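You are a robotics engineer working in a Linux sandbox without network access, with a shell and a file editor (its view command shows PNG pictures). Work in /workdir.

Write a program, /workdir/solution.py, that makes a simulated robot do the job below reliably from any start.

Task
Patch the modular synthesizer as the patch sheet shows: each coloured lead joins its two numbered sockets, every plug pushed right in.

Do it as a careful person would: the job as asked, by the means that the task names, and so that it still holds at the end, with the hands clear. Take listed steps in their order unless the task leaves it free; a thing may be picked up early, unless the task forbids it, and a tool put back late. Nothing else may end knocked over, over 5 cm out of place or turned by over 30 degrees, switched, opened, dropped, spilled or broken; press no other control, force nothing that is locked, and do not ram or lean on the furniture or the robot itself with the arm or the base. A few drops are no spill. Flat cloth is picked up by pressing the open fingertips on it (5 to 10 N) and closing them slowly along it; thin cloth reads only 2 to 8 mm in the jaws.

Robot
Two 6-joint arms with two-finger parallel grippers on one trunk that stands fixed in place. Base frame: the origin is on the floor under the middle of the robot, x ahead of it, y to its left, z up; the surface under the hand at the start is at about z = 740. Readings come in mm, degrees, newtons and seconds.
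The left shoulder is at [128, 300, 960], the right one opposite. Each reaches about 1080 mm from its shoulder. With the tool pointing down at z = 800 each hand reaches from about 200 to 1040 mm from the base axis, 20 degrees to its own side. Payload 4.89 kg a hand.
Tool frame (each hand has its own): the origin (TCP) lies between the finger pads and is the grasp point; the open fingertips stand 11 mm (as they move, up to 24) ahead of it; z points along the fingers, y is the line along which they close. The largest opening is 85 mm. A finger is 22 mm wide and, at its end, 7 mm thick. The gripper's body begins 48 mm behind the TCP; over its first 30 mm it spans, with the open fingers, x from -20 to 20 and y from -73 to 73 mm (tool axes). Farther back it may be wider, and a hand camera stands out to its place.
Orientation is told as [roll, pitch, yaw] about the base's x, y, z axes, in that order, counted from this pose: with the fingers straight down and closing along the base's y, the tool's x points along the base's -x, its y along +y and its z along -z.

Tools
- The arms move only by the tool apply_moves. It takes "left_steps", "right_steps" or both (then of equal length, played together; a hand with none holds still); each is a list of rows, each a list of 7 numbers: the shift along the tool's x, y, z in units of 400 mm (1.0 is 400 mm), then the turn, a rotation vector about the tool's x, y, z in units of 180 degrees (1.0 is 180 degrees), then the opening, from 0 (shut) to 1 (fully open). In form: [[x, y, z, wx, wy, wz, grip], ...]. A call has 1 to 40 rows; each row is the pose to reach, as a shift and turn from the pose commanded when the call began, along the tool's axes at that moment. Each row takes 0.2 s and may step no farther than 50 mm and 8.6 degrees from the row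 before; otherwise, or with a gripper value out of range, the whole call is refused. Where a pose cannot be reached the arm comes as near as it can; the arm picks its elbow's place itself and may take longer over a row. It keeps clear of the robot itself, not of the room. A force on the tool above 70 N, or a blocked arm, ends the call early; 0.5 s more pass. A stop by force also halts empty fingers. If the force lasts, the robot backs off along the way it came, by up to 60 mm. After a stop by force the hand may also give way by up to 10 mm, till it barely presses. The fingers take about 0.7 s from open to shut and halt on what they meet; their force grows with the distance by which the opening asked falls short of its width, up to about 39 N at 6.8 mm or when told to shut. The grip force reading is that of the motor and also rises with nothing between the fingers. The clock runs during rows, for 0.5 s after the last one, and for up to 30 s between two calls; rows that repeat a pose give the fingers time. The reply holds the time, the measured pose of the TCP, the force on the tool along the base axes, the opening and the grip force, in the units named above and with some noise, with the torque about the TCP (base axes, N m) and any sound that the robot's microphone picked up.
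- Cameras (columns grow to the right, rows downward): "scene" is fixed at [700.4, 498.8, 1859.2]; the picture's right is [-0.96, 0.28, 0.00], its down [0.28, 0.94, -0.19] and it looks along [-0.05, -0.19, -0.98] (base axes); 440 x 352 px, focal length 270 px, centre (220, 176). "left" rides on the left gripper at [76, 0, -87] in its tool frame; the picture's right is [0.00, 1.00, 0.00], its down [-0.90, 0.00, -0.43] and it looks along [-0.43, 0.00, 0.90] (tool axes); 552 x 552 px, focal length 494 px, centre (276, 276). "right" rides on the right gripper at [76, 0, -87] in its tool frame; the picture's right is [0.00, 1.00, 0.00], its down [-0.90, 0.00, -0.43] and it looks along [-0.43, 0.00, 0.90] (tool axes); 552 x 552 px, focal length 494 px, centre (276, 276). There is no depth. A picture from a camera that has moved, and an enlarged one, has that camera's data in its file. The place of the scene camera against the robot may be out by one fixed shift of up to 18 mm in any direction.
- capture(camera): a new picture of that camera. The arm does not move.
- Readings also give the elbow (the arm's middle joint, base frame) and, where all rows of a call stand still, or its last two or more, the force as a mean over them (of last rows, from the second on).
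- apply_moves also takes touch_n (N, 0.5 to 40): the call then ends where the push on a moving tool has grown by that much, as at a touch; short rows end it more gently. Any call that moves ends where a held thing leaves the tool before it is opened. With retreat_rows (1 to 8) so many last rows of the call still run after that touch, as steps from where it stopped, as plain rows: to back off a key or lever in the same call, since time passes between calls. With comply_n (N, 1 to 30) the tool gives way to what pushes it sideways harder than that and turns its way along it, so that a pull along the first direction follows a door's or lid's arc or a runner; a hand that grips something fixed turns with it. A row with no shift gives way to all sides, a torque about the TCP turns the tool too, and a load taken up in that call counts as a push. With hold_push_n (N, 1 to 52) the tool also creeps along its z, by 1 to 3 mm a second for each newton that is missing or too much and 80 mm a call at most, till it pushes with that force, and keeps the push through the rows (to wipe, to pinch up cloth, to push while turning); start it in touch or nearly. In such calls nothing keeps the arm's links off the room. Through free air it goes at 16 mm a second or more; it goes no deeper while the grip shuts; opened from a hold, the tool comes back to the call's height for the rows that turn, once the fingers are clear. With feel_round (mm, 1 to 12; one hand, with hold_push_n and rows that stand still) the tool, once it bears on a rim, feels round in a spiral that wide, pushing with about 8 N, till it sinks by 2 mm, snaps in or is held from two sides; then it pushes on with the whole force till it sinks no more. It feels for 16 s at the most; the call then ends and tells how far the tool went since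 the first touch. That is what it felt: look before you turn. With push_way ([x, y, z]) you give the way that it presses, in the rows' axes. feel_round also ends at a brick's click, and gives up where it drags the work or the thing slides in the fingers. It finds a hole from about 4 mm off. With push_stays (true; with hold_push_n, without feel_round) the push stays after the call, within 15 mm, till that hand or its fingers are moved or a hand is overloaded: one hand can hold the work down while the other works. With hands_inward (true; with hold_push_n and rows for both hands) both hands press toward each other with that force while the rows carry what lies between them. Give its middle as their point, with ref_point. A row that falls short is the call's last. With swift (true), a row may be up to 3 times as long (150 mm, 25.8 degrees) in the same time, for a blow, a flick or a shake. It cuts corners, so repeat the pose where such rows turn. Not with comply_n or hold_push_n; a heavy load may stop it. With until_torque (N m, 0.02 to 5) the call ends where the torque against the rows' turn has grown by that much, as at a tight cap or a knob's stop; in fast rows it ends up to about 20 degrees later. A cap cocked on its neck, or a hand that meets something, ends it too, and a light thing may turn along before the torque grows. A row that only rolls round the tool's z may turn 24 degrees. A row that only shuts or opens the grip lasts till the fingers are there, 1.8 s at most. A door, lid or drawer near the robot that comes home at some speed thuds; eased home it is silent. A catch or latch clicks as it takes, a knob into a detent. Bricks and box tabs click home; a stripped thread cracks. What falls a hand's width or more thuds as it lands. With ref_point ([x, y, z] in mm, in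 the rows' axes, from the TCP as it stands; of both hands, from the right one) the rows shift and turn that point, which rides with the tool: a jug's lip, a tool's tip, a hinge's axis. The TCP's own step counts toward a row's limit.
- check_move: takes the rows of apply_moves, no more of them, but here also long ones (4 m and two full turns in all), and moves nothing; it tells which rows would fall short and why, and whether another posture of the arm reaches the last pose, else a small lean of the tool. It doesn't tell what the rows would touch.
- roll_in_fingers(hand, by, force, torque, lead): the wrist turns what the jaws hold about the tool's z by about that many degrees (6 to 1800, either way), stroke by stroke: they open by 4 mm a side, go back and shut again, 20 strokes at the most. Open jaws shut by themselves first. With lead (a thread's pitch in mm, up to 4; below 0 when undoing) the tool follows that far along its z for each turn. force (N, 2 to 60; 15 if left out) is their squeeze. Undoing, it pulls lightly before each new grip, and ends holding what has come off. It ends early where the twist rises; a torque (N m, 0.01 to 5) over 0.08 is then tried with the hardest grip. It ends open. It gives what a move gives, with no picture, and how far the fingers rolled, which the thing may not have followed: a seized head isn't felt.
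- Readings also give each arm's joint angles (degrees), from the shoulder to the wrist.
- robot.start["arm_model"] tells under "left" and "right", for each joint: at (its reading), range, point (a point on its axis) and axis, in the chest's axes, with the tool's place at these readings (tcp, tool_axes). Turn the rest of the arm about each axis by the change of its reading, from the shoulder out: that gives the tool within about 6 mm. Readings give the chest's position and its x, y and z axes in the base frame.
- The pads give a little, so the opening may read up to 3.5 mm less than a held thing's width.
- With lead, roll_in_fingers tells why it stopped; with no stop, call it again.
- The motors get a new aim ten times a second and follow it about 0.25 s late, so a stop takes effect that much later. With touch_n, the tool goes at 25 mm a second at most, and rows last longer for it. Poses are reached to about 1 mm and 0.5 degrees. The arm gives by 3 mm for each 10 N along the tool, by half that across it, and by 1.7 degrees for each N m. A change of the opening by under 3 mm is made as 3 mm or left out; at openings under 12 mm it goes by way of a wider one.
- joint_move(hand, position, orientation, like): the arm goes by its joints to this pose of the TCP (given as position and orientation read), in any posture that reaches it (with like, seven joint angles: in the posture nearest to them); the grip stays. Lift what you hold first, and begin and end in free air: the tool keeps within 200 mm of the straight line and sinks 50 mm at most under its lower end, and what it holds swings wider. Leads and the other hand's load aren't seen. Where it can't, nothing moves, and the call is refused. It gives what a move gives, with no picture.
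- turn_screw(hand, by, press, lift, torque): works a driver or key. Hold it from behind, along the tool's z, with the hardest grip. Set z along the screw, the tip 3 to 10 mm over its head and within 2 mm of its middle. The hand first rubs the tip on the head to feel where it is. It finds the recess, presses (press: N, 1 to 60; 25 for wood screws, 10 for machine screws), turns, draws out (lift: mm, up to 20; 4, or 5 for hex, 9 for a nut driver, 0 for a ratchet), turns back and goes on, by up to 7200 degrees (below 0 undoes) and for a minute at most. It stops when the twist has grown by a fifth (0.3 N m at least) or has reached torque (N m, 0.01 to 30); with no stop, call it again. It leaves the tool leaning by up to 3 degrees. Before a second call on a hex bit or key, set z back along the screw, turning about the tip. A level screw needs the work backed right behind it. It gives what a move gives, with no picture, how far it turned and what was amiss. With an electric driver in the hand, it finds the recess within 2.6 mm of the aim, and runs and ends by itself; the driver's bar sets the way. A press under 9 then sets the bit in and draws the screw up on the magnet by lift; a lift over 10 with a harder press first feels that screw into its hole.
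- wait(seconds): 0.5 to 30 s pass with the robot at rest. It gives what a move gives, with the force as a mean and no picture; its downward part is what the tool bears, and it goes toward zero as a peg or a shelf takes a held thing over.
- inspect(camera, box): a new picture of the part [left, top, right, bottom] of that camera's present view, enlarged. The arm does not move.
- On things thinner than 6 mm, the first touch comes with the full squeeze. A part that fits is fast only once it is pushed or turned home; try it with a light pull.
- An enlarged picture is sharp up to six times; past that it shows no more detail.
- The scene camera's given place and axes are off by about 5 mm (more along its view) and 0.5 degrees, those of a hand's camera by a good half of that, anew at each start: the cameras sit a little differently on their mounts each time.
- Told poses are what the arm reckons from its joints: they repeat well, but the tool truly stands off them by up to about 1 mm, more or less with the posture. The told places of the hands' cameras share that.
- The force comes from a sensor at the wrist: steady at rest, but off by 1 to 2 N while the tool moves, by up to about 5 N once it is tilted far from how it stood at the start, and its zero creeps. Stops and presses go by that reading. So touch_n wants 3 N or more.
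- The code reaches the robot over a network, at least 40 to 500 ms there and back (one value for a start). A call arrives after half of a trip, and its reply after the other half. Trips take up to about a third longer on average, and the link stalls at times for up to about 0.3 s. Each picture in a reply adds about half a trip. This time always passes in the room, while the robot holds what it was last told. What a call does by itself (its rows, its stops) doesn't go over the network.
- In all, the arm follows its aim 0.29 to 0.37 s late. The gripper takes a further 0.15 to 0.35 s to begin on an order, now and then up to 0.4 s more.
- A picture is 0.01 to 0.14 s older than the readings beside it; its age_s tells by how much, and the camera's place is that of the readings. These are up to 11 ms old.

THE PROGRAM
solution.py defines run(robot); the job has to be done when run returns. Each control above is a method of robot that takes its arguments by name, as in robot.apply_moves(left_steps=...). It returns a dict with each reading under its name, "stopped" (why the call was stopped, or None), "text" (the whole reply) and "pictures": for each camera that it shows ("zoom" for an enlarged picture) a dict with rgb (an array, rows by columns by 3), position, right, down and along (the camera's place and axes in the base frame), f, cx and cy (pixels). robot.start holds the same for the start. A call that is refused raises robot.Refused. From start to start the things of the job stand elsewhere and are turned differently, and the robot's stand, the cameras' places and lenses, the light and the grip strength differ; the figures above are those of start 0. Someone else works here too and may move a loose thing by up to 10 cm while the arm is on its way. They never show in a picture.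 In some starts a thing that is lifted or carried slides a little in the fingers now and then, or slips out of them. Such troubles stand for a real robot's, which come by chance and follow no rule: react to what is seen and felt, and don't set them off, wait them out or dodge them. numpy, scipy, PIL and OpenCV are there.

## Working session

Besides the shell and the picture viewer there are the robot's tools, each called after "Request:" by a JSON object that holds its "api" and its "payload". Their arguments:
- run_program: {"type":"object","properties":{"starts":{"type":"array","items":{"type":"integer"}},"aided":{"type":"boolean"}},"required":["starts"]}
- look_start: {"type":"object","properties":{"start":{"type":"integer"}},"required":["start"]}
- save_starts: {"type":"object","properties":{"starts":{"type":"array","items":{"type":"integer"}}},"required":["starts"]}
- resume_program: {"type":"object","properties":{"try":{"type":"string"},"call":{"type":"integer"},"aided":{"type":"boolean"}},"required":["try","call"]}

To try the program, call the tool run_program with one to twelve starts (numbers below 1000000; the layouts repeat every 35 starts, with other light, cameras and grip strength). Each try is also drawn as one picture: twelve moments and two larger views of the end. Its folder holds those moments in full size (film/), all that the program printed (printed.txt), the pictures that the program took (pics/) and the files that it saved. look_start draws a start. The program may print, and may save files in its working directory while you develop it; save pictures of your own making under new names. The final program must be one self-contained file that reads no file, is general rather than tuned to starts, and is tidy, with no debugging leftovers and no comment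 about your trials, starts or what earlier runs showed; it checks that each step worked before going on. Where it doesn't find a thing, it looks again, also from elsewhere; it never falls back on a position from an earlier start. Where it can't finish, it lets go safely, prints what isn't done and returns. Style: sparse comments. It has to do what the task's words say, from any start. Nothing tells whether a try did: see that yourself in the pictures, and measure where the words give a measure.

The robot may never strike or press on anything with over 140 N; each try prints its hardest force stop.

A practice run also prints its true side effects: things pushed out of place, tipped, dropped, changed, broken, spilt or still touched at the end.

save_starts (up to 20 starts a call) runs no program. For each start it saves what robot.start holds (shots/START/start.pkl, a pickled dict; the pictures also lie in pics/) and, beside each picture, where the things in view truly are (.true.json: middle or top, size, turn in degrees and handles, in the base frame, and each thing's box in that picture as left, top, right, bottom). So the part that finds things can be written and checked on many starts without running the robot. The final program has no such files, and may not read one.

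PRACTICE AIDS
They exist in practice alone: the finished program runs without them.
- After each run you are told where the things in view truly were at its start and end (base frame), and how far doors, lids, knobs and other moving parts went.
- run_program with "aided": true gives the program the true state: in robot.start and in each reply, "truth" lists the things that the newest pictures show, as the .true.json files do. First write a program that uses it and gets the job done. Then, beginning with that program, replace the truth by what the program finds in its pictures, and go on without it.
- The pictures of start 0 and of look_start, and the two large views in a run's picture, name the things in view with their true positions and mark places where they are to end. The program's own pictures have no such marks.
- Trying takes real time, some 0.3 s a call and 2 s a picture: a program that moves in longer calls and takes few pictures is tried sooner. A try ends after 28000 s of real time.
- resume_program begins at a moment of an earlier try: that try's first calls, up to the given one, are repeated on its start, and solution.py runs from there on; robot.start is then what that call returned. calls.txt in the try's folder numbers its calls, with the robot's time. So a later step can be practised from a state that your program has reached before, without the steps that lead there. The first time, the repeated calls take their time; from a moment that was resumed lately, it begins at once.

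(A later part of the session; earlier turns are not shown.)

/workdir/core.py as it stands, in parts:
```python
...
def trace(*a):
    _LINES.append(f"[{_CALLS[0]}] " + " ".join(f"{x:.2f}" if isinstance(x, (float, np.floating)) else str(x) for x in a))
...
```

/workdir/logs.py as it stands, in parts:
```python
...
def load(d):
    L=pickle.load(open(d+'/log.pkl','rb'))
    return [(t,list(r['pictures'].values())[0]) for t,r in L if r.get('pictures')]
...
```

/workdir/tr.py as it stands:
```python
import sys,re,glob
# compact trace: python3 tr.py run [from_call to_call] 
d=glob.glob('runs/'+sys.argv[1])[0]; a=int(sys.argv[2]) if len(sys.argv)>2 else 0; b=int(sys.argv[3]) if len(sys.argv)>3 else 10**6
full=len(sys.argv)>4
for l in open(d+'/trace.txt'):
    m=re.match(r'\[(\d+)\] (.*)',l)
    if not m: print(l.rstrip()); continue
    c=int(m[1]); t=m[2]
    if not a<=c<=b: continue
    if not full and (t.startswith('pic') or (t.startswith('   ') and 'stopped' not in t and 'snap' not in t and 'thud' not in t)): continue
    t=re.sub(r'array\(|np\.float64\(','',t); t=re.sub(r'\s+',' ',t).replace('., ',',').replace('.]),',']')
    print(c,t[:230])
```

Request:
{"api": "run_program", "payload": {"starts": [55,56,57,58,59,60,61,62,63,64,65,66], "aided": true}}

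```text
start 55: the program ran to its end; ended at 990 s after 540 calls; force stops 0; side effects: none; picture: runs/015_start55/film.png
truly, at the start (base frame, mm): blue synthesizer lead middle [491.0, 197.0, 749.0]; blue synthesizer plug middle [600.0, 122.0, 753.0], turned -133.0 degrees; blue synthesizer plug middle [572.0, 92.0, 753.0], turned -133.0 degrees; red synthesizer lead middle [930.0, 635.0, 749.0]; red synthesizer plug middle [1040.0, 562.0, 753.0], turned -132.0 degrees; red synthesizer plug middle [1012.0, 532.0, 753.0], turned -132.0 degrees; purple synthesizer lead middle [435.0, 137.0, 749.0]; purple synthesizer plug middle [543.0, 62.0, 753.0], turned -133.0 degrees; purple synthesizer plug middle [515.0, 33.0, 753.0], turned -133.0 degrees; green synthesizer lead middle [874.0, 574.0, 749.0]; green synthesizer plug middle [984.0, 501.0, 753.0], turned -132.0 degrees; green synthesizer plug middle [957.0, 471.0, 753.0], turned -132.0 degrees; white synthesizer lead middle [378.0, 78.0, 749.0]; white synthesizer plug middle [487.0, 3.0, 753.0], turned -133.0 degrees; white synthesizer plug middle [459.0, -27.0, 753.0], turned -133.0 degrees; yellow synthesizer lead middle [819.0, 514.0, 749.0]
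truly, at the end (base frame, mm): blue synthesizer lead middle [667.0, 248.0, 765.0]; blue synthesizer plug middle [794.0, 197.0, 788.0], turned -135.0 degrees; blue synthesizer plug middle [714.0, 116.0, 788.0], turned -135.0 degrees; red synthesizer lead middle [820.0, 384.0, 768.0]; red synthesizer plug middle [982.0, 385.0, 788.0], turned -135.0 degrees; red synthesizer plug middle [821.0, 224.0, 788.0], turned -135.0 degrees; purple synthesizer lead middle [625.0, 208.0, 765.0]; purple synthesizer plug middle [741.0, 143.0, 788.0], turned -135.0 degrees; purple synthesizer plug middle [687.0, 89.0, 788.0], turned -135.0 degrees; green synthesizer lead middle [766.0, 331.0, 768.0]; green synthesizer plug middle [928.0, 331.0, 788.0], turned -135.0 degrees; green synthesizer plug middle [768.0, 170.0, 788.0], turned -135.0 degrees; white synthesizer lead middle [559.0, 142.0, 768.0]; white synthesizer plug middle [660.0, 62.0, 788.0], turned -135.0 degrees; white synthesizer plug middle [633.0, 35.0, 788.0], turned -135.0 degrees; yellow synthesizer lead middle [783.0, 365.0, 763.0]
All plugs are home.

start 56: the program ran to its end; ended at 975 s after 540 calls; force stops 0; side effects: none; picture: runs/015_start56/film.png
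truly, at the start (base frame, mm): blue synthesizer lead middle [456.0, 248.0, 749.0]; blue synthesizer plug middle [565.0, 173.0, 753.0], turned -134.0 degrees; blue synthesizer plug middle [536.0, 143.0, 753.0], turned -134.0 degrees; red synthesizer lead middle [909.0, 674.0, 749.0]; red synthesizer plug middle [1013.0, 592.0, 753.0], turned -137.0 degrees; red synthesizer plug middle [983.0, 565.0, 753.0], turned -137.0 degrees; purple synthesizer lead middle [400.0, 189.0, 749.0]; purple synthesizer plug middle [508.0, 113.0, 753.0], turned -134.0 degrees; purple synthesizer plug middle [480.0, 84.0, 753.0], turned -134.0 degrees; green synthesizer lead middle [849.0, 619.0, 749.0]; green synthesizer plug middle [953.0, 537.0, 753.0], turned -137.0 degrees; green synthesizer plug middle [923.0, 509.0, 753.0], turned -137.0 degrees; white synthesizer lead middle [343.0, 130.0, 749.0]; white synthesizer plug middle [451.0, 54.0, 753.0], turned -134.0 degrees; white synthesizer plug middle [423.0, 25.0, 753.0], turned -134.0 degrees; yellow synthesizer lead middle [789.0, 563.0, 749.0]
truly, at the end (base frame, mm): blue synthesizer lead middle [631.0, 283.0, 765.0]; blue synthesizer plug middle [759.0, 232.0, 788.0], turned -135.0 degrees; blue synthesizer plug middle [678.0, 152.0, 788.0], turned -135.0 degrees; red synthesizer lead middle [785.0, 420.0, 768.0]; red synthesizer plug middle [947.0, 421.0, 788.0], turned -135.0 degrees; red synthesizer plug middle [786.0, 259.0, 788.0], turned -135.0 degrees; purple synthesizer lead middle [590.0, 244.0, 765.0]; purple synthesizer plug middle [705.0, 179.0, 788.0], turned -135.0 degrees; purple synthesizer plug middle [652.0, 125.0, 788.0], turned -135.0 degrees; green synthesizer lead middle [731.0, 367.0, 768.0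]; green synthesizer plug middle [893.0, 367.0, 788.0], turned -135.0 degrees; green synthesizer plug middle [732.0, 206.0, 788.0], turned -135.0 degrees; white synthesizer lead middle [524.0, 179.0, 768.0]; white synthesizer plug middle [625.0, 98.0, 788.0], turned -135.0 degrees; white synthesizer plug middle [598.0, 71.0, 788.0], turned -135.0 degrees; yellow synthesizer lead middle [748.0, 401.0, 763.0]
All plugs are home.

start 57: the program ran to its end; ended at 1049 s after 597 calls; force stops 1, the hardest at 70 N; side effects: none; picture: runs/015_start57/film.png
truly, at the start (base frame, mm): blue synthesizer lead middle [473.0, 244.0, 749.0]; blue synthesizer plug middle [582.0, 169.0, 753.0], turned -134.0 degrees; blue synthesizer plug middle [554.0, 139.0, 753.0], turned -134.0 degrees; red synthesizer lead middle [893.0, 681.0, 749.0]; red synthesizer plug middle [998.0, 601.0, 753.0], turned -136.0 degrees; red synthesizer plug middle [968.0, 573.0, 753.0], turned -136.0 degrees; purple synthesizer lead middle [417.0, 185.0, 749.0]; purple synthesizer plug middle [525.0, 109.0, 753.0], turned -134.0 degrees; purple synthesizer plug middle [497.0, 80.0, 753.0], turned -134.0 degrees; green synthesizer lead middle [834.0, 624.0, 749.0]; green synthesizer plug middle [938.0, 544.0, 753.0], turned -136.0 degrees; green synthesizer plug middle [909.0, 516.0, 753.0], turned -136.0 degrees; white synthesizer lead middle [360.0, 126.0, 749.0]; white synthesizer plug middle [468.0, 50.0, 753.0], turned -134.0 degrees; white synthesizer plug middle [440.0, 21.0, 753.0], turned -134.0 degrees; yellow synthesizer lead middle [774.0, 568.0, 749.0]
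truly, at the end (base frame, mm): blue synthesizer lead middle [632.0, 283.0, 765.0]; blue synthesizer plug middle [759.0, 232.0, 788.0], turned -135.0 degrees; blue synthesizer plug middle [679.0, 152.0, 788.0], turned -135.0 degrees; red synthesizer lead middle [785.0, 420.0, 768.0]; red synthesizer plug middle [947.0, 420.0, 788.0], turned -135.0 degrees; red synthesizer plug middle [786.0, 259.0, 788.0], turned -135.0 degrees; purple synthesizer lead middle [591.0, 244.0, 765.0]; purple synthesizer plug middle [706.0, 179.0, 788.0], turned -135.0 degrees; purple synthesizer plug middle [652.0, 125.0, 788.0], turned -135.0 degrees; green synthesizer lead middle [731.0, 366.0, 768.0]; green synthesizer plug middle [732.0, 206.0, 788.0], turned -135.0 degrees; white synthesizer lead middle [525.0, 179.0, 768.0]; white synthesizer plug middle [625.0, 98.0, 788.0], turned -135.0 degrees; white synthesizer plug middle [598.0, 71.0, 788.0], turned -135.0 degrees; yellow synthesizer lead middle [748.0, 401.0, 763.0]; yellow synthesizer plug middle [867.0, 340.0, 788.0], turned -135.0 degrees
All plugs are home.

start 58: the program ran to its end; ended at 985 s after 558 calls; force stops 0; side effects: none; picture: runs/015_start58/film.png
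truly, at the start (base frame, mm): blue synthesizer lead middle [480.0, 242.0, 749.0]; blue synthesizer plug middle [584.0, 161.0, 753.0], turned -137.0 degrees; blue synthesizer plug middle [554.0, 133.0, 753.0], turned -137.0 degrees; red synthesizer lead middle [896.0, 688.0, 749.0]; red synthesizer plug middle [1001.0, 607.0, 753.0], turned -136.0 degrees; red synthesizer plug middle [971.0, 579.0, 753.0], turned -136.0 degrees; purple synthesizer lead middle [420.0, 186.0, 749.0]; purple synthesizer plug middle [524.0, 104.0, 753.0], turned -137.0 degrees; purple synthesizer plug middle [495.0, 77.0, 753.0], turned -137.0 degrees; green synthesizer lead middle [837.0, 631.0, 749.0]; green synthesizer plug middle [942.0, 551.0, 753.0], turned -136.0 degrees; green synthesizer plug middle [912.0, 523.0, 753.0], turned -136.0 degrees; white synthesizer lead middle [361.0, 130.0, 749.0]; white synthesizer plug middle [464.0, 48.0, 753.0], turned -137.0 degrees; white synthesizer plug middle [435.0, 21.0, 753.0], turned -137.0 degrees; yellow synthesizer lead middle [777.0, 574.0, 749.0]
truly, at the end (base frame, mm): blue synthesizer lead middle [631.0, 283.0, 765.0]; blue synthesizer plug middle [759.0, 233.0, 788.0], turned -135.0 degrees; blue synthesizer plug middle [678.0, 152.0, 788.0], turned -135.0 degrees; red synthesizer lead middle [785.0, 420.0, 768.0]; red synthesizer plug middle [947.0, 420.0, 788.0], turned -135.0 degrees; red synthesizer plug middle [786.0, 259.0, 788.0], turned -135.0 degrees; purple synthesizer lead middle [590.0, 244.0, 765.0]; purple synthesizer plug middle [705.0, 179.0, 788.0], turned -135.0 degrees; purple synthesizer plug middle [652.0, 125.0, 788.0], turned -135.0 degrees; green synthesizer lead middle [731.0, 366.0, 768.0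]; green synthesizer plug middle [893.0, 367.0, 788.0], turned -135.0 degrees; green synthesizer plug middle [732.0, 206.0, 788.0], turned -135.0 degrees; white synthesizer lead middle [524.0, 179.0, 768.0]; white synthesizer plug middle [625.0, 98.0, 788.0], turned -135.0 degrees; white synthesizer plug middle [598.0, 71.0, 788.0], turned -135.0 degrees; yellow synthesizer lead middle [748.0, 401.0, 763.0]
All plugs are home.

start 59: the program ran to its end; ended at 931 s after 522 calls; force stops 0; side effects: none; picture: runs/015_start59/film.png
truly, at the start (base frame, mm): blue synthesizer lead middle [522.0, 285.0, 749.0]; blue synthesizer plug middle [623.0, 200.0, 753.0], turned -139.0 degrees; blue synthesizer plug middle [592.0, 174.0, 753.0], turned -139.0 degrees; red synthesizer lead middle [927.0, 701.0, 749.0]; red synthesizer plug middle [1033.0, 622.0, 753.0], turned -136.0 degrees; red synthesizer plug middle [1004.0, 594.0, 753.0], turned -136.0 degrees; purple synthesizer lead middle [460.0, 232.0, 749.0]; purple synthesizer plug middle [561.0, 147.0, 753.0], turned -139.0 degrees; purple synthesizer plug middle [530.0, 120.0, 753.0], turned -139.0 degrees; green synthesizer lead middle [869.0, 644.0, 749.0]; green synthesizer plug middle [974.0, 565.0, 753.0], turned -136.0 degrees; green synthesizer plug middle [945.0, 536.0, 753.0], turned -136.0 degrees; white synthesizer lead middle [398.0, 178.0, 749.0]; white synthesizer plug middle [499.0, 93.0, 753.0], turned -139.0 degrees; white synthesizer plug middle [468.0, 66.0, 753.0], turned -139.0 degrees; yellow synthesizer lead middle [810.0, 586.0, 749.0]
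truly, at the end (base frame, mm): blue synthesizer lead middle [667.0, 319.0, 765.0]; blue synthesizer plug middle [794.0, 268.0, 788.0], turned -135.0 degrees; blue synthesizer plug middle [714.0, 187.0, 788.0], turned -135.0 degrees; red synthesizer lead middle [820.0, 455.0, 769.0]; red synthesizer plug middle [982.0, 456.0, 788.0], turned -135.0 degrees; red synthesizer plug middle [821.0, 295.0, 788.0], turned -135.0 degrees; purple synthesizer lead middle [628.0, 282.0, 766.0]; purple synthesizer plug middle [741.0, 214.0, 788.0], turned -135.0 degrees; purple synthesizer plug middle [687.0, 160.0, 788.0], turned -135.0 degrees; green synthesizer lead middle [767.0, 402.0, 768.0]; green synthesizer plug middle [929.0, 402.0, 788.0], turned -135.0 degrees; green synthesizer plug middle [768.0, 241.0, 788.0], turned -135.0 degrees; white synthesizer lead middle [560.0, 215.0, 767.0]; white synthesizer plug middle [660.0, 134.0, 788.0], turned -135.0 degrees; white synthesizer plug middle [633.0, 107.0, 788.0], turned -135.0 degrees; yellow synthesizer lead middle [783.0, 436.0, 763.0]
All plugs are home.

start 60: the program ran to its end; ended at 1122 s after 524 calls; force stops 0; side effects: none; picture: runs/015_start60/film.png
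truly, at the start (base frame, mm): blue synthesizer lead middle [493.0, 218.0, 749.0]; blue synthesizer plug middle [605.0, 149.0, 753.0], turned -131.0 degrees; blue synthesizer plug middle [578.0, 118.0, 753.0], turned -131.0 degrees; red synthesizer lead middle [925.0, 652.0, 749.0]; red synthesizer plug middle [1034.0, 577.0, 753.0], turned -133.0 degrees; red synthesizer plug middle [1006.0, 548.0, 753.0], turned -133.0 degrees; purple synthesizer lead middle [439.0, 156.0, 749.0]; purple synthesizer plug middle [552.0, 87.0, 753.0], turned -131.0 degrees; purple synthesizer plug middle [525.0, 56.0, 753.0], turned -131.0 degrees; green synthesizer lead middle [869.0, 592.0, 749.0]; green synthesizer plug middle [978.0, 518.0, 753.0], turned -133.0 degrees; green synthesizer plug middle [950.0, 488.0, 753.0], turned -133.0 degrees; white synthesizer lead middle [386.0, 94.0, 749.0]; white synthesizer plug middle [498.0, 25.0, 753.0], turned -131.0 degrees; white synthesizer plug middle [472.0, -6.0, 753.0], turned -131.0 degrees; yellow synthesizer lead middle [812.0, 533.0, 749.0]
truly, at the end (base frame, mm): blue synthesizer lead middle [667.0, 248.0, 765.0]; blue synthesizer plug middle [794.0, 197.0, 788.0], turned -135.0 degrees; blue synthesizer plug middle [714.0, 117.0, 788.0], turned -135.0 degrees; red synthesizer lead middle [820.0, 384.0, 768.0]; red synthesizer plug middle [982.0, 385.0, 788.0], turned -135.0 degrees; red synthesizer plug middle [821.0, 224.0, 788.0], turned -135.0 degrees; purple synthesizer lead middle [625.0, 208.0, 765.0]; purple synthesizer plug middle [741.0, 143.0, 788.0], turned -135.0 degrees; purple synthesizer plug middle [687.0, 90.0, 788.0], turned -135.0 degrees; green synthesizer lead middle [766.0, 331.0, 769.0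]; green synthesizer plug middle [929.0, 331.0, 788.0], turned -135.0 degrees; green synthesizer plug middle [768.0, 170.0, 788.0], turned -135.0 degrees; white synthesizer lead middle [560.0, 144.0, 767.0]; white synthesizer plug middle [660.0, 63.0, 788.0], turned -135.0 degrees; white synthesizer plug middle [633.0, 36.0, 788.0], turned -135.0 degrees; yellow synthesizer lead middle [783.0, 365.0, 763.0]
All plugs are home.

start 61: the program ran to its end; ended at 996 s after 525 calls; force stops 0; side effects: none; picture: runs/015_start61/film.png
truly, at the start (base frame, mm): blue synthesizer lead middle [458.0, 296.0, 749.0]; blue synthesizer plug middle [569.0, 224.0, 753.0], turned -132.0 degrees; blue synthesizer plug middle [541.0, 194.0, 753.0], turned -132.0 degrees; red synthesizer lead middle [881.0, 745.0, 749.0]; red synthesizer plug middle [987.0, 665.0, 753.0], turned -136.0 degrees; red synthesizer plug middle [958.0, 637.0, 753.0], turned -136.0 degrees; purple synthesizer lead middle [403.0, 235.0, 749.0]; purple synthesizer plug middle [514.0, 163.0, 753.0], turned -132.0 degrees; purple synthesizer plug middle [486.0, 133.0, 753.0], turned -132.0 degrees; green synthesizer lead middle [822.0, 688.0, 749.0]; green synthesizer plug middle [928.0, 608.0, 753.0], turned -136.0 degrees; green synthesizer plug middle [899.0, 580.0, 753.0], turned -136.0 degrees; white synthesizer lead middle [348.0, 175.0, 749.0]; white synthesizer plug middle [459.0, 102.0, 753.0], turned -132.0 degrees; white synthesizer plug middle [432.0, 72.0, 753.0], turned -132.0 degrees; yellow synthesizer lead middle [764.0, 630.0, 749.0]
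truly, at the end (base frame, mm): blue synthesizer lead middle [631.0, 354.0, 765.0]; blue synthesizer plug middle [759.0, 303.0, 788.0], turned -135.0 degrees; blue synthesizer plug middle [678.0, 223.0, 788.0], turned -135.0 degrees; red synthesizer lead middle [785.0, 490.0, 769.0]; red synthesizer plug middle [947.0, 491.0, 788.0], turned -135.0 degrees; red synthesizer plug middle [786.0, 330.0, 788.0], turned -135.0 degrees; purple synthesizer lead middle [589.0, 314.0, 765.0]; purple synthesizer plug middle [705.0, 250.0, 788.0], turned -135.0 degrees; purple synthesizer plug middle [652.0, 196.0, 788.0], turned -135.0 degrees; green synthesizer lead middle [731.0, 437.0, 768.0]; green synthesizer plug middle [893.0, 437.0, 788.0], turned -135.0 degrees; green synthesizer plug middle [732.0, 276.0, 788.0], turned -135.0 degrees; white synthesizer lead middle [523.0, 248.0, 768.0]; white synthesizer plug middle [625.0, 169.0, 788.0], turned -135.0 degrees; white synthesizer plug middle [598.0, 142.0, 788.0], turned -135.0 degrees; yellow synthesizer lead middle [748.0, 471.0, 763.0]
All plugs are home.

start 62: the program ran to its end; ended at 990 s after 567 calls; force stops 0; side effects: none; picture: runs/015_start62/film.png
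truly, at the start (base frame, mm): blue synthesizer lead middle [459.0, 233.0, 749.0]; blue synthesizer plug middle [570.0, 161.0, 753.0], turned -132.0 degrees; blue synthesizer plug middle [542.0, 131.0, 753.0], turned -132.0 degrees; red synthesizer lead middle [899.0, 659.0, 749.0]; red synthesizer plug middle [1006.0, 581.0, 753.0], turned -135.0 degrees; red synthesizer plug middle [977.0, 552.0, 753.0], turned -135.0 degrees; purple synthesizer lead middle [404.0, 172.0, 749.0]; purple synthesizer plug middle [515.0, 100.0, 753.0], turned -132.0 degrees; purple synthesizer plug middle [487.0, 70.0, 753.0], turned -132.0 degrees; green synthesizer lead middle [841.0, 601.0, 749.0]; green synthesizer plug middle [948.0, 523.0, 753.0], turned -135.0 degrees; green synthesizer plug middle [919.0, 495.0, 753.0], turned -135.0 degrees; white synthesizer lead middle [349.0, 111.0, 749.0]; white synthesizer plug middle [460.0, 39.0, 753.0], turned -132.0 degrees; white synthesizer plug middle [433.0, 9.0, 753.0], turned -132.0 degrees; yellow synthesizer lead middle [783.0, 543.0, 749.0]
truly, at the end (base frame, mm): blue synthesizer lead middle [631.0, 283.0, 765.0]; blue synthesizer plug middle [759.0, 232.0, 788.0], turned -135.0 degrees; blue synthesizer plug middle [679.0, 152.0, 788.0], turned -135.0 degrees; red synthesizer lead middle [785.0, 420.0, 768.0]; red synthesizer plug middle [947.0, 420.0, 788.0], turned -135.0 degrees; red synthesizer plug middle [786.0, 259.0, 788.0], turned -135.0 degrees; purple synthesizer lead middle [590.0, 244.0, 765.0]; purple synthesizer plug middle [705.0, 179.0, 788.0], turned -135.0 degrees; purple synthesizer plug middle [652.0, 125.0, 788.0], turned -135.0 degrees; green synthesizer lead middle [731.0, 367.0, 768.0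]; green synthesizer plug middle [893.0, 367.0, 788.0], turned -135.0 degrees; green synthesizer plug middle [732.0, 206.0, 788.0], turned -135.0 degrees; white synthesizer lead middle [524.0, 178.0, 768.0]; white synthesizer plug middle [625.0, 98.0, 788.0], turned -135.0 degrees; white synthesizer plug middle [598.0, 71.0, 788.0], turned -135.0 degrees; yellow synthesizer lead middle [748.0, 401.0, 763.0]
All plugs are home.

start 63: the program ran to its end; ended at 959 s after 541 calls; force stops 0; side effects: none; picture: runs/015_start63/film.png
truly, at the start (base frame, mm): blue synthesizer lead middle [470.0, 248.0, 749.0]; blue synthesizer plug middle [577.0, 170.0, 753.0], turned -135.0 degrees; blue synthesizer plug middle [548.0, 141.0, 753.0], turned -135.0 degrees; red synthesizer lead middle [899.0, 659.0, 749.0]; red synthesizer plug middle [1006.0, 582.0, 753.0], turned -135.0 degrees; red synthesizer plug middle [977.0, 553.0, 753.0], turned -135.0 degrees; purple synthesizer lead middle [412.0, 190.0, 749.0]; purple synthesizer plug middle [519.0, 112.0, 753.0], turned -135.0 degrees; purple synthesizer plug middle [490.0, 83.0, 753.0], turned -135.0 degrees; green synthesizer lead middle [841.0, 601.0, 749.0]; green synthesizer plug middle [948.0, 524.0, 753.0], turned -135.0 degrees; green synthesizer plug middle [919.0, 495.0, 753.0], turned -135.0 degrees; white synthesizer lead middle [354.0, 132.0, 749.0]; white synthesizer plug middle [461.0, 54.0, 753.0], turned -135.0 degrees; white synthesizer plug middle [432.0, 25.0, 753.0], turned -135.0 degrees; yellow synthesizer lead middle [783.0, 543.0, 749.0]
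truly, at the end (base frame, mm): blue synthesizer lead middle [631.0, 283.0, 765.0]; blue synthesizer plug middle [759.0, 233.0, 788.0], turned -135.0 degrees; blue synthesizer plug middle [678.0, 152.0, 788.0], turned -135.0 degrees; red synthesizer lead middle [784.0, 420.0, 769.0]; red synthesizer plug middle [947.0, 421.0, 788.0], turned -135.0 degrees; red synthesizer plug middle [786.0, 260.0, 788.0], turned -135.0 degrees; purple synthesizer lead middle [590.0, 244.0, 765.0]; purple synthesizer plug middle [705.0, 179.0, 788.0], turned -135.0 degrees; purple synthesizer plug middle [652.0, 125.0, 788.0], turned -135.0 degrees; green synthesizer lead middle [731.0, 367.0, 768.0]; green synthesizer plug middle [893.0, 367.0, 788.0], turned -135.0 degrees; green synthesizer plug middle [732.0, 206.0, 788.0], turned -135.0 degrees; white synthesizer lead middle [524.0, 179.0, 767.0]; white synthesizer plug middle [625.0, 98.0, 788.0], turned -135.0 degrees; white synthesizer plug middle [598.0, 71.0, 788.0], turned -135.0 degrees; yellow synthesizer lead middle [748.0, 401.0, 763.0]
All plugs are home.

start 64: the program ran to its end; ended at 1065 s after 562 calls; force stops 0; side effects: none; picture: runs/015_start64/film.png
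truly, at the start (base frame, mm): blue synthesizer lead middle [503.0, 276.0, 749.0]; blue synthesizer plug middle [609.0, 197.0, 753.0], turned -135.0 degrees; blue synthesizer plug middle [580.0, 168.0, 753.0], turned -135.0 degrees; red synthesizer lead middle [935.0, 695.0, 749.0]; red synthesizer plug middle [1041.0, 617.0, 753.0], turned -135.0 degrees; red synthesizer plug middle [1012.0, 588.0, 753.0], turned -135.0 degrees; purple synthesizer lead middle [445.0, 218.0, 749.0]; purple synthesizer plug middle [551.0, 140.0, 753.0], turned -135.0 degrees; purple synthesizer plug middle [522.0, 111.0, 753.0], turned -135.0 degrees; green synthesizer lead middle [877.0, 637.0, 749.0]; green synthesizer plug middle [983.0, 559.0, 753.0], turned -135.0 degrees; green synthesizer plug middle [954.0, 530.0, 753.0], turned -135.0 degrees; white synthesizer lead middle [386.0, 161.0, 749.0]; white synthesizer plug middle [493.0, 82.0, 753.0], turned -135.0 degrees; white synthesizer plug middle [463.0, 53.0, 753.0], turned -135.0 degrees; yellow synthesizer lead middle [819.0, 579.0, 749.0]
truly, at the end (base frame, mm): blue synthesizer lead middle [667.0, 319.0, 765.0]; blue synthesizer plug middle [795.0, 268.0, 788.0], turned -135.0 degrees; blue synthesizer plug middle [714.0, 187.0, 788.0], turned -135.0 degrees; red synthesizer lead middle [820.0, 455.0, 768.0]; red synthesizer plug middle [983.0, 456.0, 788.0], turned -135.0 degrees; red synthesizer plug middle [821.0, 295.0, 788.0], turned -135.0 degrees; purple synthesizer lead middle [626.0, 279.0, 765.0]; purple synthesizer plug middle [741.0, 214.0, 788.0], turned -135.0 degrees; purple synthesizer plug middle [687.0, 160.0, 788.0], turned -135.0 degrees; green synthesizer lead middle [767.0, 402.0, 768.0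]; green synthesizer plug middle [929.0, 402.0, 788.0], turned -135.0 degrees; green synthesizer plug middle [768.0, 241.0, 788.0], turned -135.0 degrees; white synthesizer lead middle [560.0, 214.0, 768.0]; white synthesizer plug middle [660.0, 133.0, 788.0], turned -135.0 degrees; white synthesizer plug middle [633.0, 107.0, 788.0], turned -135.0 degrees; yellow synthesizer lead middle [784.0, 436.0, 763.0]
All plugs are home.

start 65: the program ran to its end; ended at 1055 s after 525 calls; force stops 0; side effects: none; picture: runs/015_start65/film.png
truly, at the start (base frame, mm): blue synthesizer lead middle [473.0, 232.0, 749.0]; blue synthesizer plug middle [572.0, 146.0, 753.0], turned -140.0 degrees; blue synthesizer plug middle [541.0, 119.0, 753.0], turned -140.0 degrees; red synthesizer lead middle [899.0, 659.0, 749.0]; red synthesizer plug middle [1006.0, 581.0, 753.0], turned -135.0 degrees; red synthesizer plug middle [977.0, 552.0, 753.0], turned -135.0 degrees; purple synthesizer lead middle [410.0, 180.0, 749.0]; purple synthesizer plug middle [510.0, 93.0, 753.0], turned -140.0 degrees; purple synthesizer plug middle [478.0, 67.0, 753.0], turned -140.0 degrees; green synthesizer lead middle [841.0, 601.0, 749.0]; green synthesizer plug middle [948.0, 523.0, 753.0], turned -135.0 degrees; green synthesizer plug middle [919.0, 495.0, 753.0], turned -135.0 degrees; white synthesizer lead middle [347.0, 127.0, 749.0]; white synthesizer plug middle [447.0, 40.0, 753.0], turned -140.0 degrees; white synthesizer plug middle [415.0, 14.0, 753.0], turned -140.0 degrees; yellow synthesizer lead middle [783.0, 543.0, 749.0]
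truly, at the end (base frame, mm): blue synthesizer lead middle [631.0, 283.0, 765.0]; blue synthesizer plug middle [759.0, 233.0, 788.0], turned -135.0 degrees; blue synthesizer plug middle [678.0, 152.0, 788.0], turned -135.0 degrees; red synthesizer lead middle [785.0, 420.0, 768.0]; red synthesizer plug middle [947.0, 421.0, 788.0], turned -135.0 degrees; red synthesizer plug middle [786.0, 260.0, 788.0], turned -135.0 degrees; purple synthesizer lead middle [590.0, 244.0, 765.0]; purple synthesizer plug middle [705.0, 179.0, 788.0], turned -135.0 degrees; purple synthesizer plug middle [652.0, 125.0, 788.0], turned -135.0 degrees; green synthesizer lead middle [731.0, 367.0, 768.0]; green synthesizer plug middle [893.0, 367.0, 788.0], turned -135.0 degrees; green synthesizer plug middle [732.0, 206.0, 788.0], turned -135.0 degrees; white synthesizer lead middle [525.0, 180.0, 767.0]; white synthesizer plug middle [625.0, 98.0, 788.0], turned -135.0 degrees; white synthesizer plug middle [598.0, 71.0, 788.0], turned -135.0 degrees; yellow synthesizer lead middle [748.0, 401.0, 763.0]
All plugs are home.

start 66: the program ran to its end; ended at 980 s after 529 calls; force stops 0; side effects: none; picture: runs/015_start66/film.png
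truly, at the start (base frame, mm): blue synthesizer lead middle [465.0, 237.0, 749.0]; blue synthesizer plug middle [576.0, 167.0, 753.0], turned -131.0 degrees; blue synthesizer plug middle [549.0, 136.0, 753.0], turned -131.0 degrees; red synthesizer lead middle [908.0, 671.0, 749.0]; red synthesizer plug middle [1009.0, 587.0, 753.0], turned -139.0 degrees; red synthesizer plug middle [979.0, 560.0, 753.0], turned -139.0 degrees; purple synthesizer lead middle [411.0, 176.0, 749.0]; purple synthesizer plug middle [522.0, 105.0, 753.0], turned -131.0 degrees; purple synthesizer plug middle [495.0, 75.0, 753.0], turned -131.0 degrees; green synthesizer lead middle [846.0, 617.0, 749.0]; green synthesizer plug middle [948.0, 533.0, 753.0], turned -139.0 degrees; green synthesizer plug middle [917.0, 506.0, 753.0], turned -139.0 degrees; white synthesizer lead middle [357.0, 114.0, 749.0]; white synthesizer plug middle [468.0, 44.0, 753.0], turned -131.0 degrees; white synthesizer plug middle [441.0, 13.0, 753.0], turned -131.0 degrees; yellow synthesizer lead middle [785.0, 563.0, 749.0]
truly, at the end (base frame, mm): blue synthesizer lead middle [631.0, 283.0, 765.0]; blue synthesizer plug middle [759.0, 233.0, 788.0], turned -135.0 degrees; blue synthesizer plug middle [678.0, 152.0, 788.0], turned -135.0 degrees; red synthesizer lead middle [785.0, 420.0, 769.0]; red synthesizer plug middle [947.0, 420.0, 788.0], turned -135.0 degrees; red synthesizer plug middle [786.0, 259.0, 788.0], turned -135.0 degrees; purple synthesizer lead middle [590.0, 243.0, 765.0]; purple synthesizer plug middle [705.0, 179.0, 788.0], turned -135.0 degrees; purple synthesizer plug middle [652.0, 125.0, 788.0], turned -135.0 degrees; green synthesizer lead middle [731.0, 366.0, 768.0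]; green synthesizer plug middle [893.0, 367.0, 788.0], turned -135.0 degrees; green synthesizer plug middle [732.0, 206.0, 788.0], turned -135.0 degrees; white synthesizer lead middle [524.0, 179.0, 767.0]; white synthesizer plug middle [625.0, 98.0, 788.0], turned -135.0 degrees; white synthesizer plug middle [598.0, 71.0, 788.0], turned -135.0 degrees; yellow synthesizer lead middle [748.0, 401.0, 763.0]
All plugs are home.
```

```bash
cd /workdir; python3 summ.py '015_*' | cut -c1-420; grep -h "passed its limit" runs/015*/trace.txt | cut -c1-150; grep -c "passed its limit" runs/015*/trace.txt | grep -v :0
```

```text
015_start55 held 0.66 lying 0.65 seated -0.5..12.0 sc 0.63 unsnapped 1 final -0.5..0.4 sc 0.49 track 0.71 push 15..32 short 0.7 [] miss 0 [] [540] cpu 95.65
015_start56 held 0.55 lying 0.66 seated -0.5..10.2 sc 0.59 unsnapped 1 final -0.3..0.1 sc 0.59 track 0.70 push 17..26 short 1.5 [] miss 0 [] [540] cpu 92.44
015_start57 held 0.62 lying 0.60 seated -0.4..11.4 sc 0.56 unsnapped 2 final -0.5..0.1 sc 0.41 track 0.73 push 14..31 short 1.3 [] miss 0 ['[461] setback the plug was lost at the socket'] [597] cpu 98.82
015_start58 held 0.66 lying 0.70 seated -0.4..10.9 sc 0.75 unsnapped 2 final -0.3..0.4 sc 0.73 track 0.74 push 13..29 short 1.1 [] miss 0 [] [558] cpu 92.45
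015_start59 held 0.58 lying 0.72 seated -0.5..0.1 sc 0.67 unsnapped 0 final -0.4..0.3 sc 0.65 track 0.72 push 14..26 short 2.2 [] miss 0 [] [522] cpu 96.10
015_start60 held 0.56 lying 0.67 seated 0.1..0.5 sc 0.70 unsnapped 0 final -0.1..0.2 sc 0.68 track 0.73 push 14..26 short 1.6 [] miss 0 [] [524] cpu 95.90
015_start61 held 0.59 lying 0.61 seated -0.9..0.4 sc 0.61 unsnapped 0 final -0.9..0.3 sc 0.41 track 0.74 push 15..25 short 1.7 [] miss 0 [] [525] cpu 91.17
015_start62 held 0.54 lying 0.63 seated -0.2..8.2 sc 0.70 unsnapped 3 final -0.3..0.3 sc 0.59 track 0.71 push 15..26 short 0.8 [] miss 0 [] [567] cpu 94.25
015_start63 held 0.64 lying 0.66 seated -0.1..11.0 sc 0.75 unsnapped 1 final -0.2..0.2 sc 0.68 track 0.75 push 15..27 short 0.9 [] miss 0 [] [541] cpu 92.91
015_start64 held 0.66 lying 0.67 seated -0.3..10.4 sc 0.72 unsnapped 2 final -0.5..0.1 sc 0.68 track 0.73 push 14..35 short 1.8 ['(0, 25, 6)'] miss 0 [] [562] cpu 95.32
015_start65 held 0.58 lying 0.61 seated -0.5..0.2 sc 0.69 unsnapped 0 final -0.3..0.2 sc 0.63 track 0.72 push 16..27 short 1.9 [] miss 0 [] [525] cpu 94.93
015_start66 held 0.61 lying 0.63 seated -0.5..0.2 sc 0.71 unsnapped 0 final -0.6..0.3 sc 0.64 track 0.75 push 17..23 short 1.2 [] miss 0 [] [529] cpu 94.91
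[460]    l 819.90 [644.9 131.9 813.2] [-44.9  17.6   0. ] F [-3.9  2.2  2.4] gap 0.00 stopped in row 3 (left hand): the force on the tool passed its l
runs/015_start57/trace.txt:1
```

```bash
cd /workdir && python3 tr.py 015_start57 438 500 | cut -c1-170; python3 tr.py 015_start57 456 466 full | cut -c1-150 | grep " l \| r "
```

```text
438  r 787.00 [649.3 -29.4 880.8] [45.1 -0.2 0.1] F [-0.8 0. 1.1] gap 0.00 stopped in row 10 (right hand): the force on the tool changed by as much as was asked; the comm
439 braced [0.2 0.1 1.9] [-16.7 -6.3 52.5]
441 held [-0.3 -0.7 24.1] [-43. -1.1 43.8] -> [-0.5 0.5 24.5] [-43.2 0.6 44.2] 0.76
441 hole [-0.7 0. -0.1]
442 tip -3.8 push 0.0 side 0.0 0.0 T 0.00 0.00
443 tip -0.7 push -0.6 side 0.4 0.9 T -0.19 0.06
444 tip 1.9 push -0.6 side 0.4 1.4 T -0.23 0.04
445 tip 4.5 push -0.5 side 1.1 0.1 T -0.36 0.06
446 tip 8.2 push -1.2 side 0.9 -0.3 T -0.28 0.13
447 tip 9.3 push 4.0 side -0.3 -1.7 T 0.03 -0.12
448 tip 9.2 push 13.8 side -0.1 2.7 T -0.01 -0.01
449 tip 9.2 push 19.9 side 0.8 1.9 T 0.02 -0.01
450 tip 9.1 push 26.8 side 2.3 1.7 T 0.14 0.05
451 tip 14.8 push 18.2 side 1.4 0.6 T 0.05 0.09
452 tip 14.9 push 22.8 side 0.7 -0.3 T 0.03 0.11
453 tip 18.7 push 22.1 side 0.5 0.1 T 0.01 0.05
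454 tip 20.7 push 21.8 side -0.2 1.5 T -0.07 0.03
455 tip 23.4 push 21.5 side 0.8 0.7 T -0.06 0.07
456 tip 25.8 push 21.2 side -0.4 0.8 T -0.08 0.02
457 tip 28.4 push 19.9 side -0.4 -0.8 T -0.10 0.07
458 tip 30.5 push 23.3 side 0.4 0.3 T 0.01 0.02
459 tip 31.6 push 26.6 side -0.0 0.6 T 0.01 0.02
460  l 819.90 [644.9 131.9 813.2] [-44.9 17.6 0. ] F [-3.9 2.2 2.4] gap 0.00 stopped in row 3 (left hand): the force on the tool passed its limit at 70 N (the readings ar
460 tip 37.6 push 3.1 side 1.6 2.9 T -0.20 0.06
461 setback the plug was lost at the socket
466 plugs purple [([184,-44] -13, 0.69)]
466 == purple 12 1
466 grasp (0, 25, 0)
468 plugs purple [([184,-42] -15, 0.79)]
470 lying [183.4 -45.9 -29.2] -60.41 0.74 0.67
472  l 841.70 [611.4 150.1 778.2] [-60.4 24.8 -0.1] F [-0.3 0.3 2.1] gap 22.10 stopped in row 10 (left hand): the force on the tool changed by as much as was asked; the c
472 short 1.34
475 held [ 1.6 0. 22. ] [-41.4 0. 41.2] -> [ 1.1 0.3 22.6] [-41.8 0.5 41.7] 0.75
477 held [ 1.1 0.3 22.6] [-41.8 0.5 41.7] -> [ 0.6 0.3 23.3] [-42.6 0.2 41.7] 0.78
477 track [-0.3 0.2 -0.1] 0.83
477 brace 282.00 100 0
479  r 854.80 [648.9 -30. 880.9] [45.1 -0.1 0. ] F [0.5 0.4 1. ] gap 0.00 stopped in row 9 (right hand): the force on the tool changed by as much as was asked; the comman
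480 braced [-0.5 -0.6 2. ] [-13.5 -4.7 50.9]
482 held [ 0.6 0.3 23.3] [-42.6 0.2 41.7] -> [ 0.7 -0.1 22.9] [-42.4 0. 41.6] 0.76
482 hole [-0.1 0. 0.1]
483 tip -3.7 push 0.0 side 0.0 0.0 T 0.00 0.00
484 tip -1.0 push -0.0 side 0.6 0.7 T -0.08 0.06
485 tip 1.9 push -0.1 side -0.0 0.3 T -0.05 0.01
486 tip 5.7 push -0.1 side 0.3 0.3 T -0.08 0.01
487 tip 8.3 push 1.1 side -0.9 -1.0 T -0.02 0.03
488 tip 11.2 push 0.6 side 0.6 0.7 T -0.05 0.09
489 tip 12.8 push 4.2 side -1.3 -0.5 T 0.02 0.02
490 tip 16.0 push 3.4 side 0.6 0.5 T 0.04 0.10
491 tip 18.8 push 3.7 side -0.1 0.7 T 0.03 -0.03
492 tip 19.5 push 7.2 side 0.0 0.3 T 0.02 0.04
493 tip 21.0 push 12.2 side -0.6 0.0 T 0.14 0.01
494 tip 22.9 push 12.2 side 0.6 -1.7 T 0.31 -0.01
495 tip 25.8 push 10.3 side 0.4 1.1 T -0.05 0.02
496 tip 27.9 push 13.1 side 0.5 2.2 T -0.12 0.01
497  l 882.10 [639.2 137.5 806.5] [-44.6 24.3 -0.1] F [-8.4 8.7 -0.8] gap 14.80 snap
497 tip 30.7 push 11.9 side -0.3 -0.8 T -0.00 -0.08
498 tip 31.6 push 12.9 side -1.5 -0.5 T -0.03 -0.10
499 tip 31.7 push 16.3 side -0.2 -0.2 T 0.02 -0.09
456  l 814.40 [636. 139.9 813.9] [-44.3 17.9 0.4] F [-15.3 16.4 0.3] gap 14.80 
457  l 815.70 [637.9 138.2 813.9] [-44.3 17.9 0.4] F [-14.4 15.4 -1.3] gap 14.80 
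458  l 817.10 [639.6 136.8 813.9] [-44.6 17.7 0.2] F [-17.4 17.3 -0.2] gap 14.80 
459  l 818.50 [640. 135.5 814. ] [-44.5 17.5 0.2] F [-19.4 19.9 0.1] gap 14.80 
460  l 819.90 [644.9 131.9 813.2] [-44.9 17.6 0. ] F [-3.9 2.2 2.4] gap 0.00 stopped in row 3 (left hand): the force on the tool passed its limit at 7
461  l 821.10 [644.9 131.9 813.2] [-44.8 17.8 0.1] F [-2.7 2. 1.4] gap 0.00 
462  r 824.60 [ 420.7 -279.3 1118.6] [0.1 0.2 0.2] F [ 0.3 0.2 -0.2] gap 0.00 
463  l 827.50 [643.4 130.9 813.3] [-44.8 17.8 0.1] F [1.2 0.1 1. ] gap 22.10 
464  l 829.30 [643.1 131.1 880.4] [-44.8 17.8 0.1] F [-0.7 -0.2 0.2] gap 22.10 
465  l 831.20 [ 559.2 216.6 1016.9] [-44.7 0.2 0. ] F [ 0.2 -1.4 1.5] gap 85.20 
```

```bash
cd /workdir && cat > t_push.py <<'EOF'
import re,glob,sys,numpy as np
np.set_printoptions(precision=2,suppress=True,linewidth=200)
def pushes(pat):
    for d in sorted(glob.glob('runs/'+pat)):
        cur=[];ang=[];last=None
        for l in open(d+'/trace.txt'):
            m=re.match(r'\[(\d+)\]    l \S+ \[(.*?)\] \[(.*?)\]',l)
            if m: last=[float(x) for x in m[3].split()]
            m=re.match(r'\[(\d+)\] tip (\S+) push (\S+) side (\S+) (\S+) T (\S+) (\S+)',l)
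            if m: cur.append([float(x) for x in m.groups()]+last[:2])
            m=re.match(r'\[(\d+)\] (seated (\S+) \S+ (\S+)|setback)',l)
            if m and cur: yield d,np.array(cur),m[3],m[4]; cur=[]
if __name__=='__main__':
    P=list(pushes(sys.argv[1]))
    for d in sorted({p[0] for p in P}):
        Q=[p for p in P if p[0]==d and p[1][0,1]<0]
        T=np.array([p[1][1:3,5] for p in Q]); Z=np.array([p[1][1:3,6] for p in Q])
        print(d[-7:], 'T step1,2 mean',T.mean(0),'sd',T.std(0),'diff sd',f'{np.std(T[:,0]-T[:,1]):.2f}','Z sd',Z.std(0),'dtilt sd',f'{np.std([p[1][-1,8]-p[1][0,8] for p in Q]):.1f}')
    for d,a,s,sn in P:
        if sn!='True' and a[0,1]<0: print(d[-7:],int(a[0,0]),s,'push',a[:,2].round().astype(int),'dtilt',(a[[3,5,-1],8]-a[0,8]))
EOF
python3 t_push.py '01[35]*'; python3 - <<'EOF'
import pickle
L=pickle.load(open('/workdir/runs/008_start3/log.pkl','rb'))
for t,r in L:
    if 'left_position' in r: print(list(r.keys())); print(r['text'][:900]); break
EOF
```

```text
start42 T step1,2 mean [-0.02  0.01] sd [0.07 0.1 ] diff sd 0.09 Z sd [0.07 0.08] dtilt sd 1.2
start43 T step1,2 mean [ 0. -0.] sd [0.06 0.09] diff sd 0.05 Z sd [0.04 0.04] dtilt sd 1.3
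start44 T step1,2 mean [-0.    0.01] sd [0.05 0.03] diff sd 0.05 Z sd [0.04 0.03] dtilt sd 0.3
start45 T step1,2 mean [0.02 0.  ] sd [0.05 0.07] diff sd 0.07 Z sd [0.04 0.05] dtilt sd 0.7
start46 T step1,2 mean [-0.02 -0.  ] sd [0.08 0.05] diff sd 0.07 Z sd [0.04 0.04] dtilt sd 0.7
start47 T step1,2 mean [-0.01 -0.03] sd [0.03 0.04] diff sd 0.04 Z sd [0.04 0.04] dtilt sd 0.3
start48 T step1,2 mean [ 0.01 -0.01] sd [0.04 0.05] diff sd 0.05 Z sd [0.04 0.03] dtilt sd 0.5
start49 T step1,2 mean [-0.03 -0.02] sd [0.05 0.06] diff sd 0.04 Z sd [0.04 0.04] dtilt sd 0.6
start50 T step1,2 mean [-0.01 -0.01] sd [0.05 0.05] diff sd 0.04 Z sd [0.02 0.04] dtilt sd 0.4
start51 T step1,2 mean [-0.01 -0.01] sd [0.08 0.07] diff sd 0.07 Z sd [0.04 0.05] dtilt sd 1.2
start52 T step1,2 mean [0.03 0.03] sd [0.09 0.07] diff sd 0.08 Z sd [0.05 0.04] dtilt sd 2.4
start53 T step1,2 mean [-0.03 -0.03] sd [0.05 0.07] diff sd 0.05 Z sd [0.04 0.04] dtilt sd 0.4
start55 T step1,2 mean [-0.01 -0.  ] sd [0.04 0.03] diff sd 0.04 Z sd [0.03 0.03] dtilt sd 0.5
start56 T step1,2 mean [-0.    0.02] sd [0.08 0.09] diff sd 0.07 Z sd [0.06 0.07] dtilt sd 1.1
start57 T step1,2 mean [-0.01 -0.03] sd [0.08 0.1 ] diff sd 0.07 Z sd [0.06 0.05] dtilt sd 2.2
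start58 T step1,2 mean [0.03 0.01] sd [0.05 0.04] diff sd 0.05 Z sd [0.03 0.03] dtilt sd 0.8
start59 T step1,2 mean [-0.02 -0.03] sd [0.09 0.08] diff sd 0.07 Z sd [0.03 0.03] dtilt sd 0.8
start60 T step1,2 mean [ 0.02 -0.02] sd [0.09 0.08] diff sd 0.10 Z sd [0.03 0.05] dtilt sd 0.8
start61 T step1,2 mean [ 0.03 -0.  ] sd [0.07 0.08] diff sd 0.06 Z sd [0.03 0.07] dtilt sd 0.9
start62 T step1,2 mean [0.01 0.  ] sd [0.08 0.08] diff sd 0.06 Z sd [0.05 0.05] dtilt sd 1.7
start63 T step1,2 mean [-0.01 -0.01] sd [0.03 0.04] diff sd 0.04 Z sd [0.04 0.03] dtilt sd 0.4
start64 T step1,2 mean [-0.    0.08] sd [0.12 0.1 ] diff sd 0.13 Z sd [0.05 0.04] dtilt sd 1.4
start65 T step1,2 mean [-0.01 -0.02] sd [0.05 0.09] diff sd 0.06 Z sd [0.05 0.04] dtilt sd 0.9
start66 T step1,2 mean [ 0.   -0.02] sd [0.04 0.04] diff sd 0.04 Z sd [0.02 0.03] dtilt sd 0.2
start45 362 4.13 push [ 0  0  0  1  1  3  6 11 10 10 14 18 24 24 24 24 18 17] dtilt [0.  1.1 0.4]
start46 367 11.05 push [ 0  0  0  2  0  1  6  5  5  8 13 18 22 22 22 22 22 22 22] dtilt [0.  0.5 0. ]
start46 424 11.76 push [ 0 -1  0  1  0  0  4  8  6  8 12 15 20 20 20 20 20 20 21] dtilt [-0.7 -0.6 -2.6]
start52 449 7.32 push [ 0  0  0  0  0  2  5  8  9  8 12 18 21 21 21 21 22 24 22] dtilt [-0.3 -1.7 -4.4]
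start55 445 12.03 push [ 0  1  0  1  1  2  6  5  6  9 14 19 21 20 20 21 21 21 32] dtilt [ 0.  -0.1 -1.6]
start56 409 10.15 push [ 0  0  0  1  1  1  3  8  5  6 10 15 21 23 25 26 26 25 25] dtilt [ 0.   0.8 -0.3]
start57 285 10.79 push [ 0  0  0 -1  1  2  6  6  5  8 14 19 22 22 22 22 22 22 21] dtilt [-0.1 -0.2 -1.5]
start57 384 11.45 push [ 0  0  1  0  1  2  7  6 11 10 16 18 24 24 24 24 24 24 24] dtilt [0.  0.  1.1]
start57 442 None push [ 0 -1 -1  0 -1  4 14 20 27 18 23 22 22 22 21 20 23 27  3] dtilt [-2.5 -5.7 -7.4]
start58 287 10.89 push [ 0  0  0  0  0  3  7  6  6 10 15 19 21 21 21 21 22 21 22] dtilt [ 0.  -0.1 -1.5]
start58 466 10.87 push [ 0  0  0  0  1  4  7  4  5 10 14 20 21 22 22 22 21 21 26] dtilt [ 0.1 -0.1 -2. ]
start62 123 8.15 push [ 0  0  0  1  0  1  6  6  6  9 14 18 22 23 22 22 24 25 21] dtilt [ 0.  0. -1.]
start62 219 2.58 push [ 0  1  1  1  1  0  5 12 12 16 12 17 22 25 25 21 18 17] dtilt [0.6 3.3 2.4]
start62 476 7.95 push [ 0  0  0  0  0  1  7  6  5 10 14 18 21 23 22 20 22 24 20] dtilt [ 0.   0.  -2.1]
start63 40 10.97 push [ 0  0  0  0  0  1  5  5  5  9 13 16 20 20 21 20 21 20 21] dtilt [-0.1  0.  -2. ]
start64 42 10.44 push [ 0  0  0  0  0  0  5  7  5  6 12 16 20 20 20 20 21 21 21] dtilt [-0.4 -0.3 -2.9]
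start64 305 6.63 push [ 0  1  0  0  1  3 11 10 10 12 12 16 22 22 22 21 14 19 28 35] dtilt [ 1.7  2.3 -0.5]
['stopped', 'text', 'time_s', 'left_position', 'left_orientation', 'left_wrist_force', 'left_ft_torque', 'left_finger_gap', 'left_grasp_force', 'left_joint angles', 'left_elbow', 'right_position', 'right_orientation', 'right_wrist_force', 'right_ft_torque', 'right_finger_gap', 'right_grasp_force', 'right_joint angles', 'right_elbow', "left joints allow a turn about the tool's z of", 'chest position', 'chest axes', 'pictures']
time_s: 4.8
left_position: [454.0, 575.1, 1095.9]
left_orientation: [0.0, -24.9, -0.1]
left_wrist_force: [-0.9, -0.3, -0.8]
left_ft_torque: [0.02, -0.12, 0.03]
left_finger_gap: 85.2
left_grasp_force: 0.1
left_joint angles: [-51.9, -25.3, 0.0, 123.6, 114.3, 70.6, -49.2]
left_elbow: [-47.1, 273.2, 1344.1]
right_position: [420.1, -279.6, 1121.1]
right_orientation: [0.0, -0.1, -0.1]
right_wrist_force: [0.5, 0.2, 0.0]
right_ft_torque: [0.01, 0.09, -0.02]
right_finger_gap: 85.2
right_grasp_force: 0.1
right_joint angles: [1.0, -17.8, 0.0, 108.1, 90.4, 90.0, 1.1]
right_elbow: [-70.1, -415.1, 1365.0]
left joints allow a turn about the tool's z of: [120.0, -220.0]
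chest position: [0.0, -0.2, 960.0]
chest axes: [[1.0, 0.0, 0.0], [0.0, 1.0, 0.0], [0.0, 0.0, 1.0]]
```

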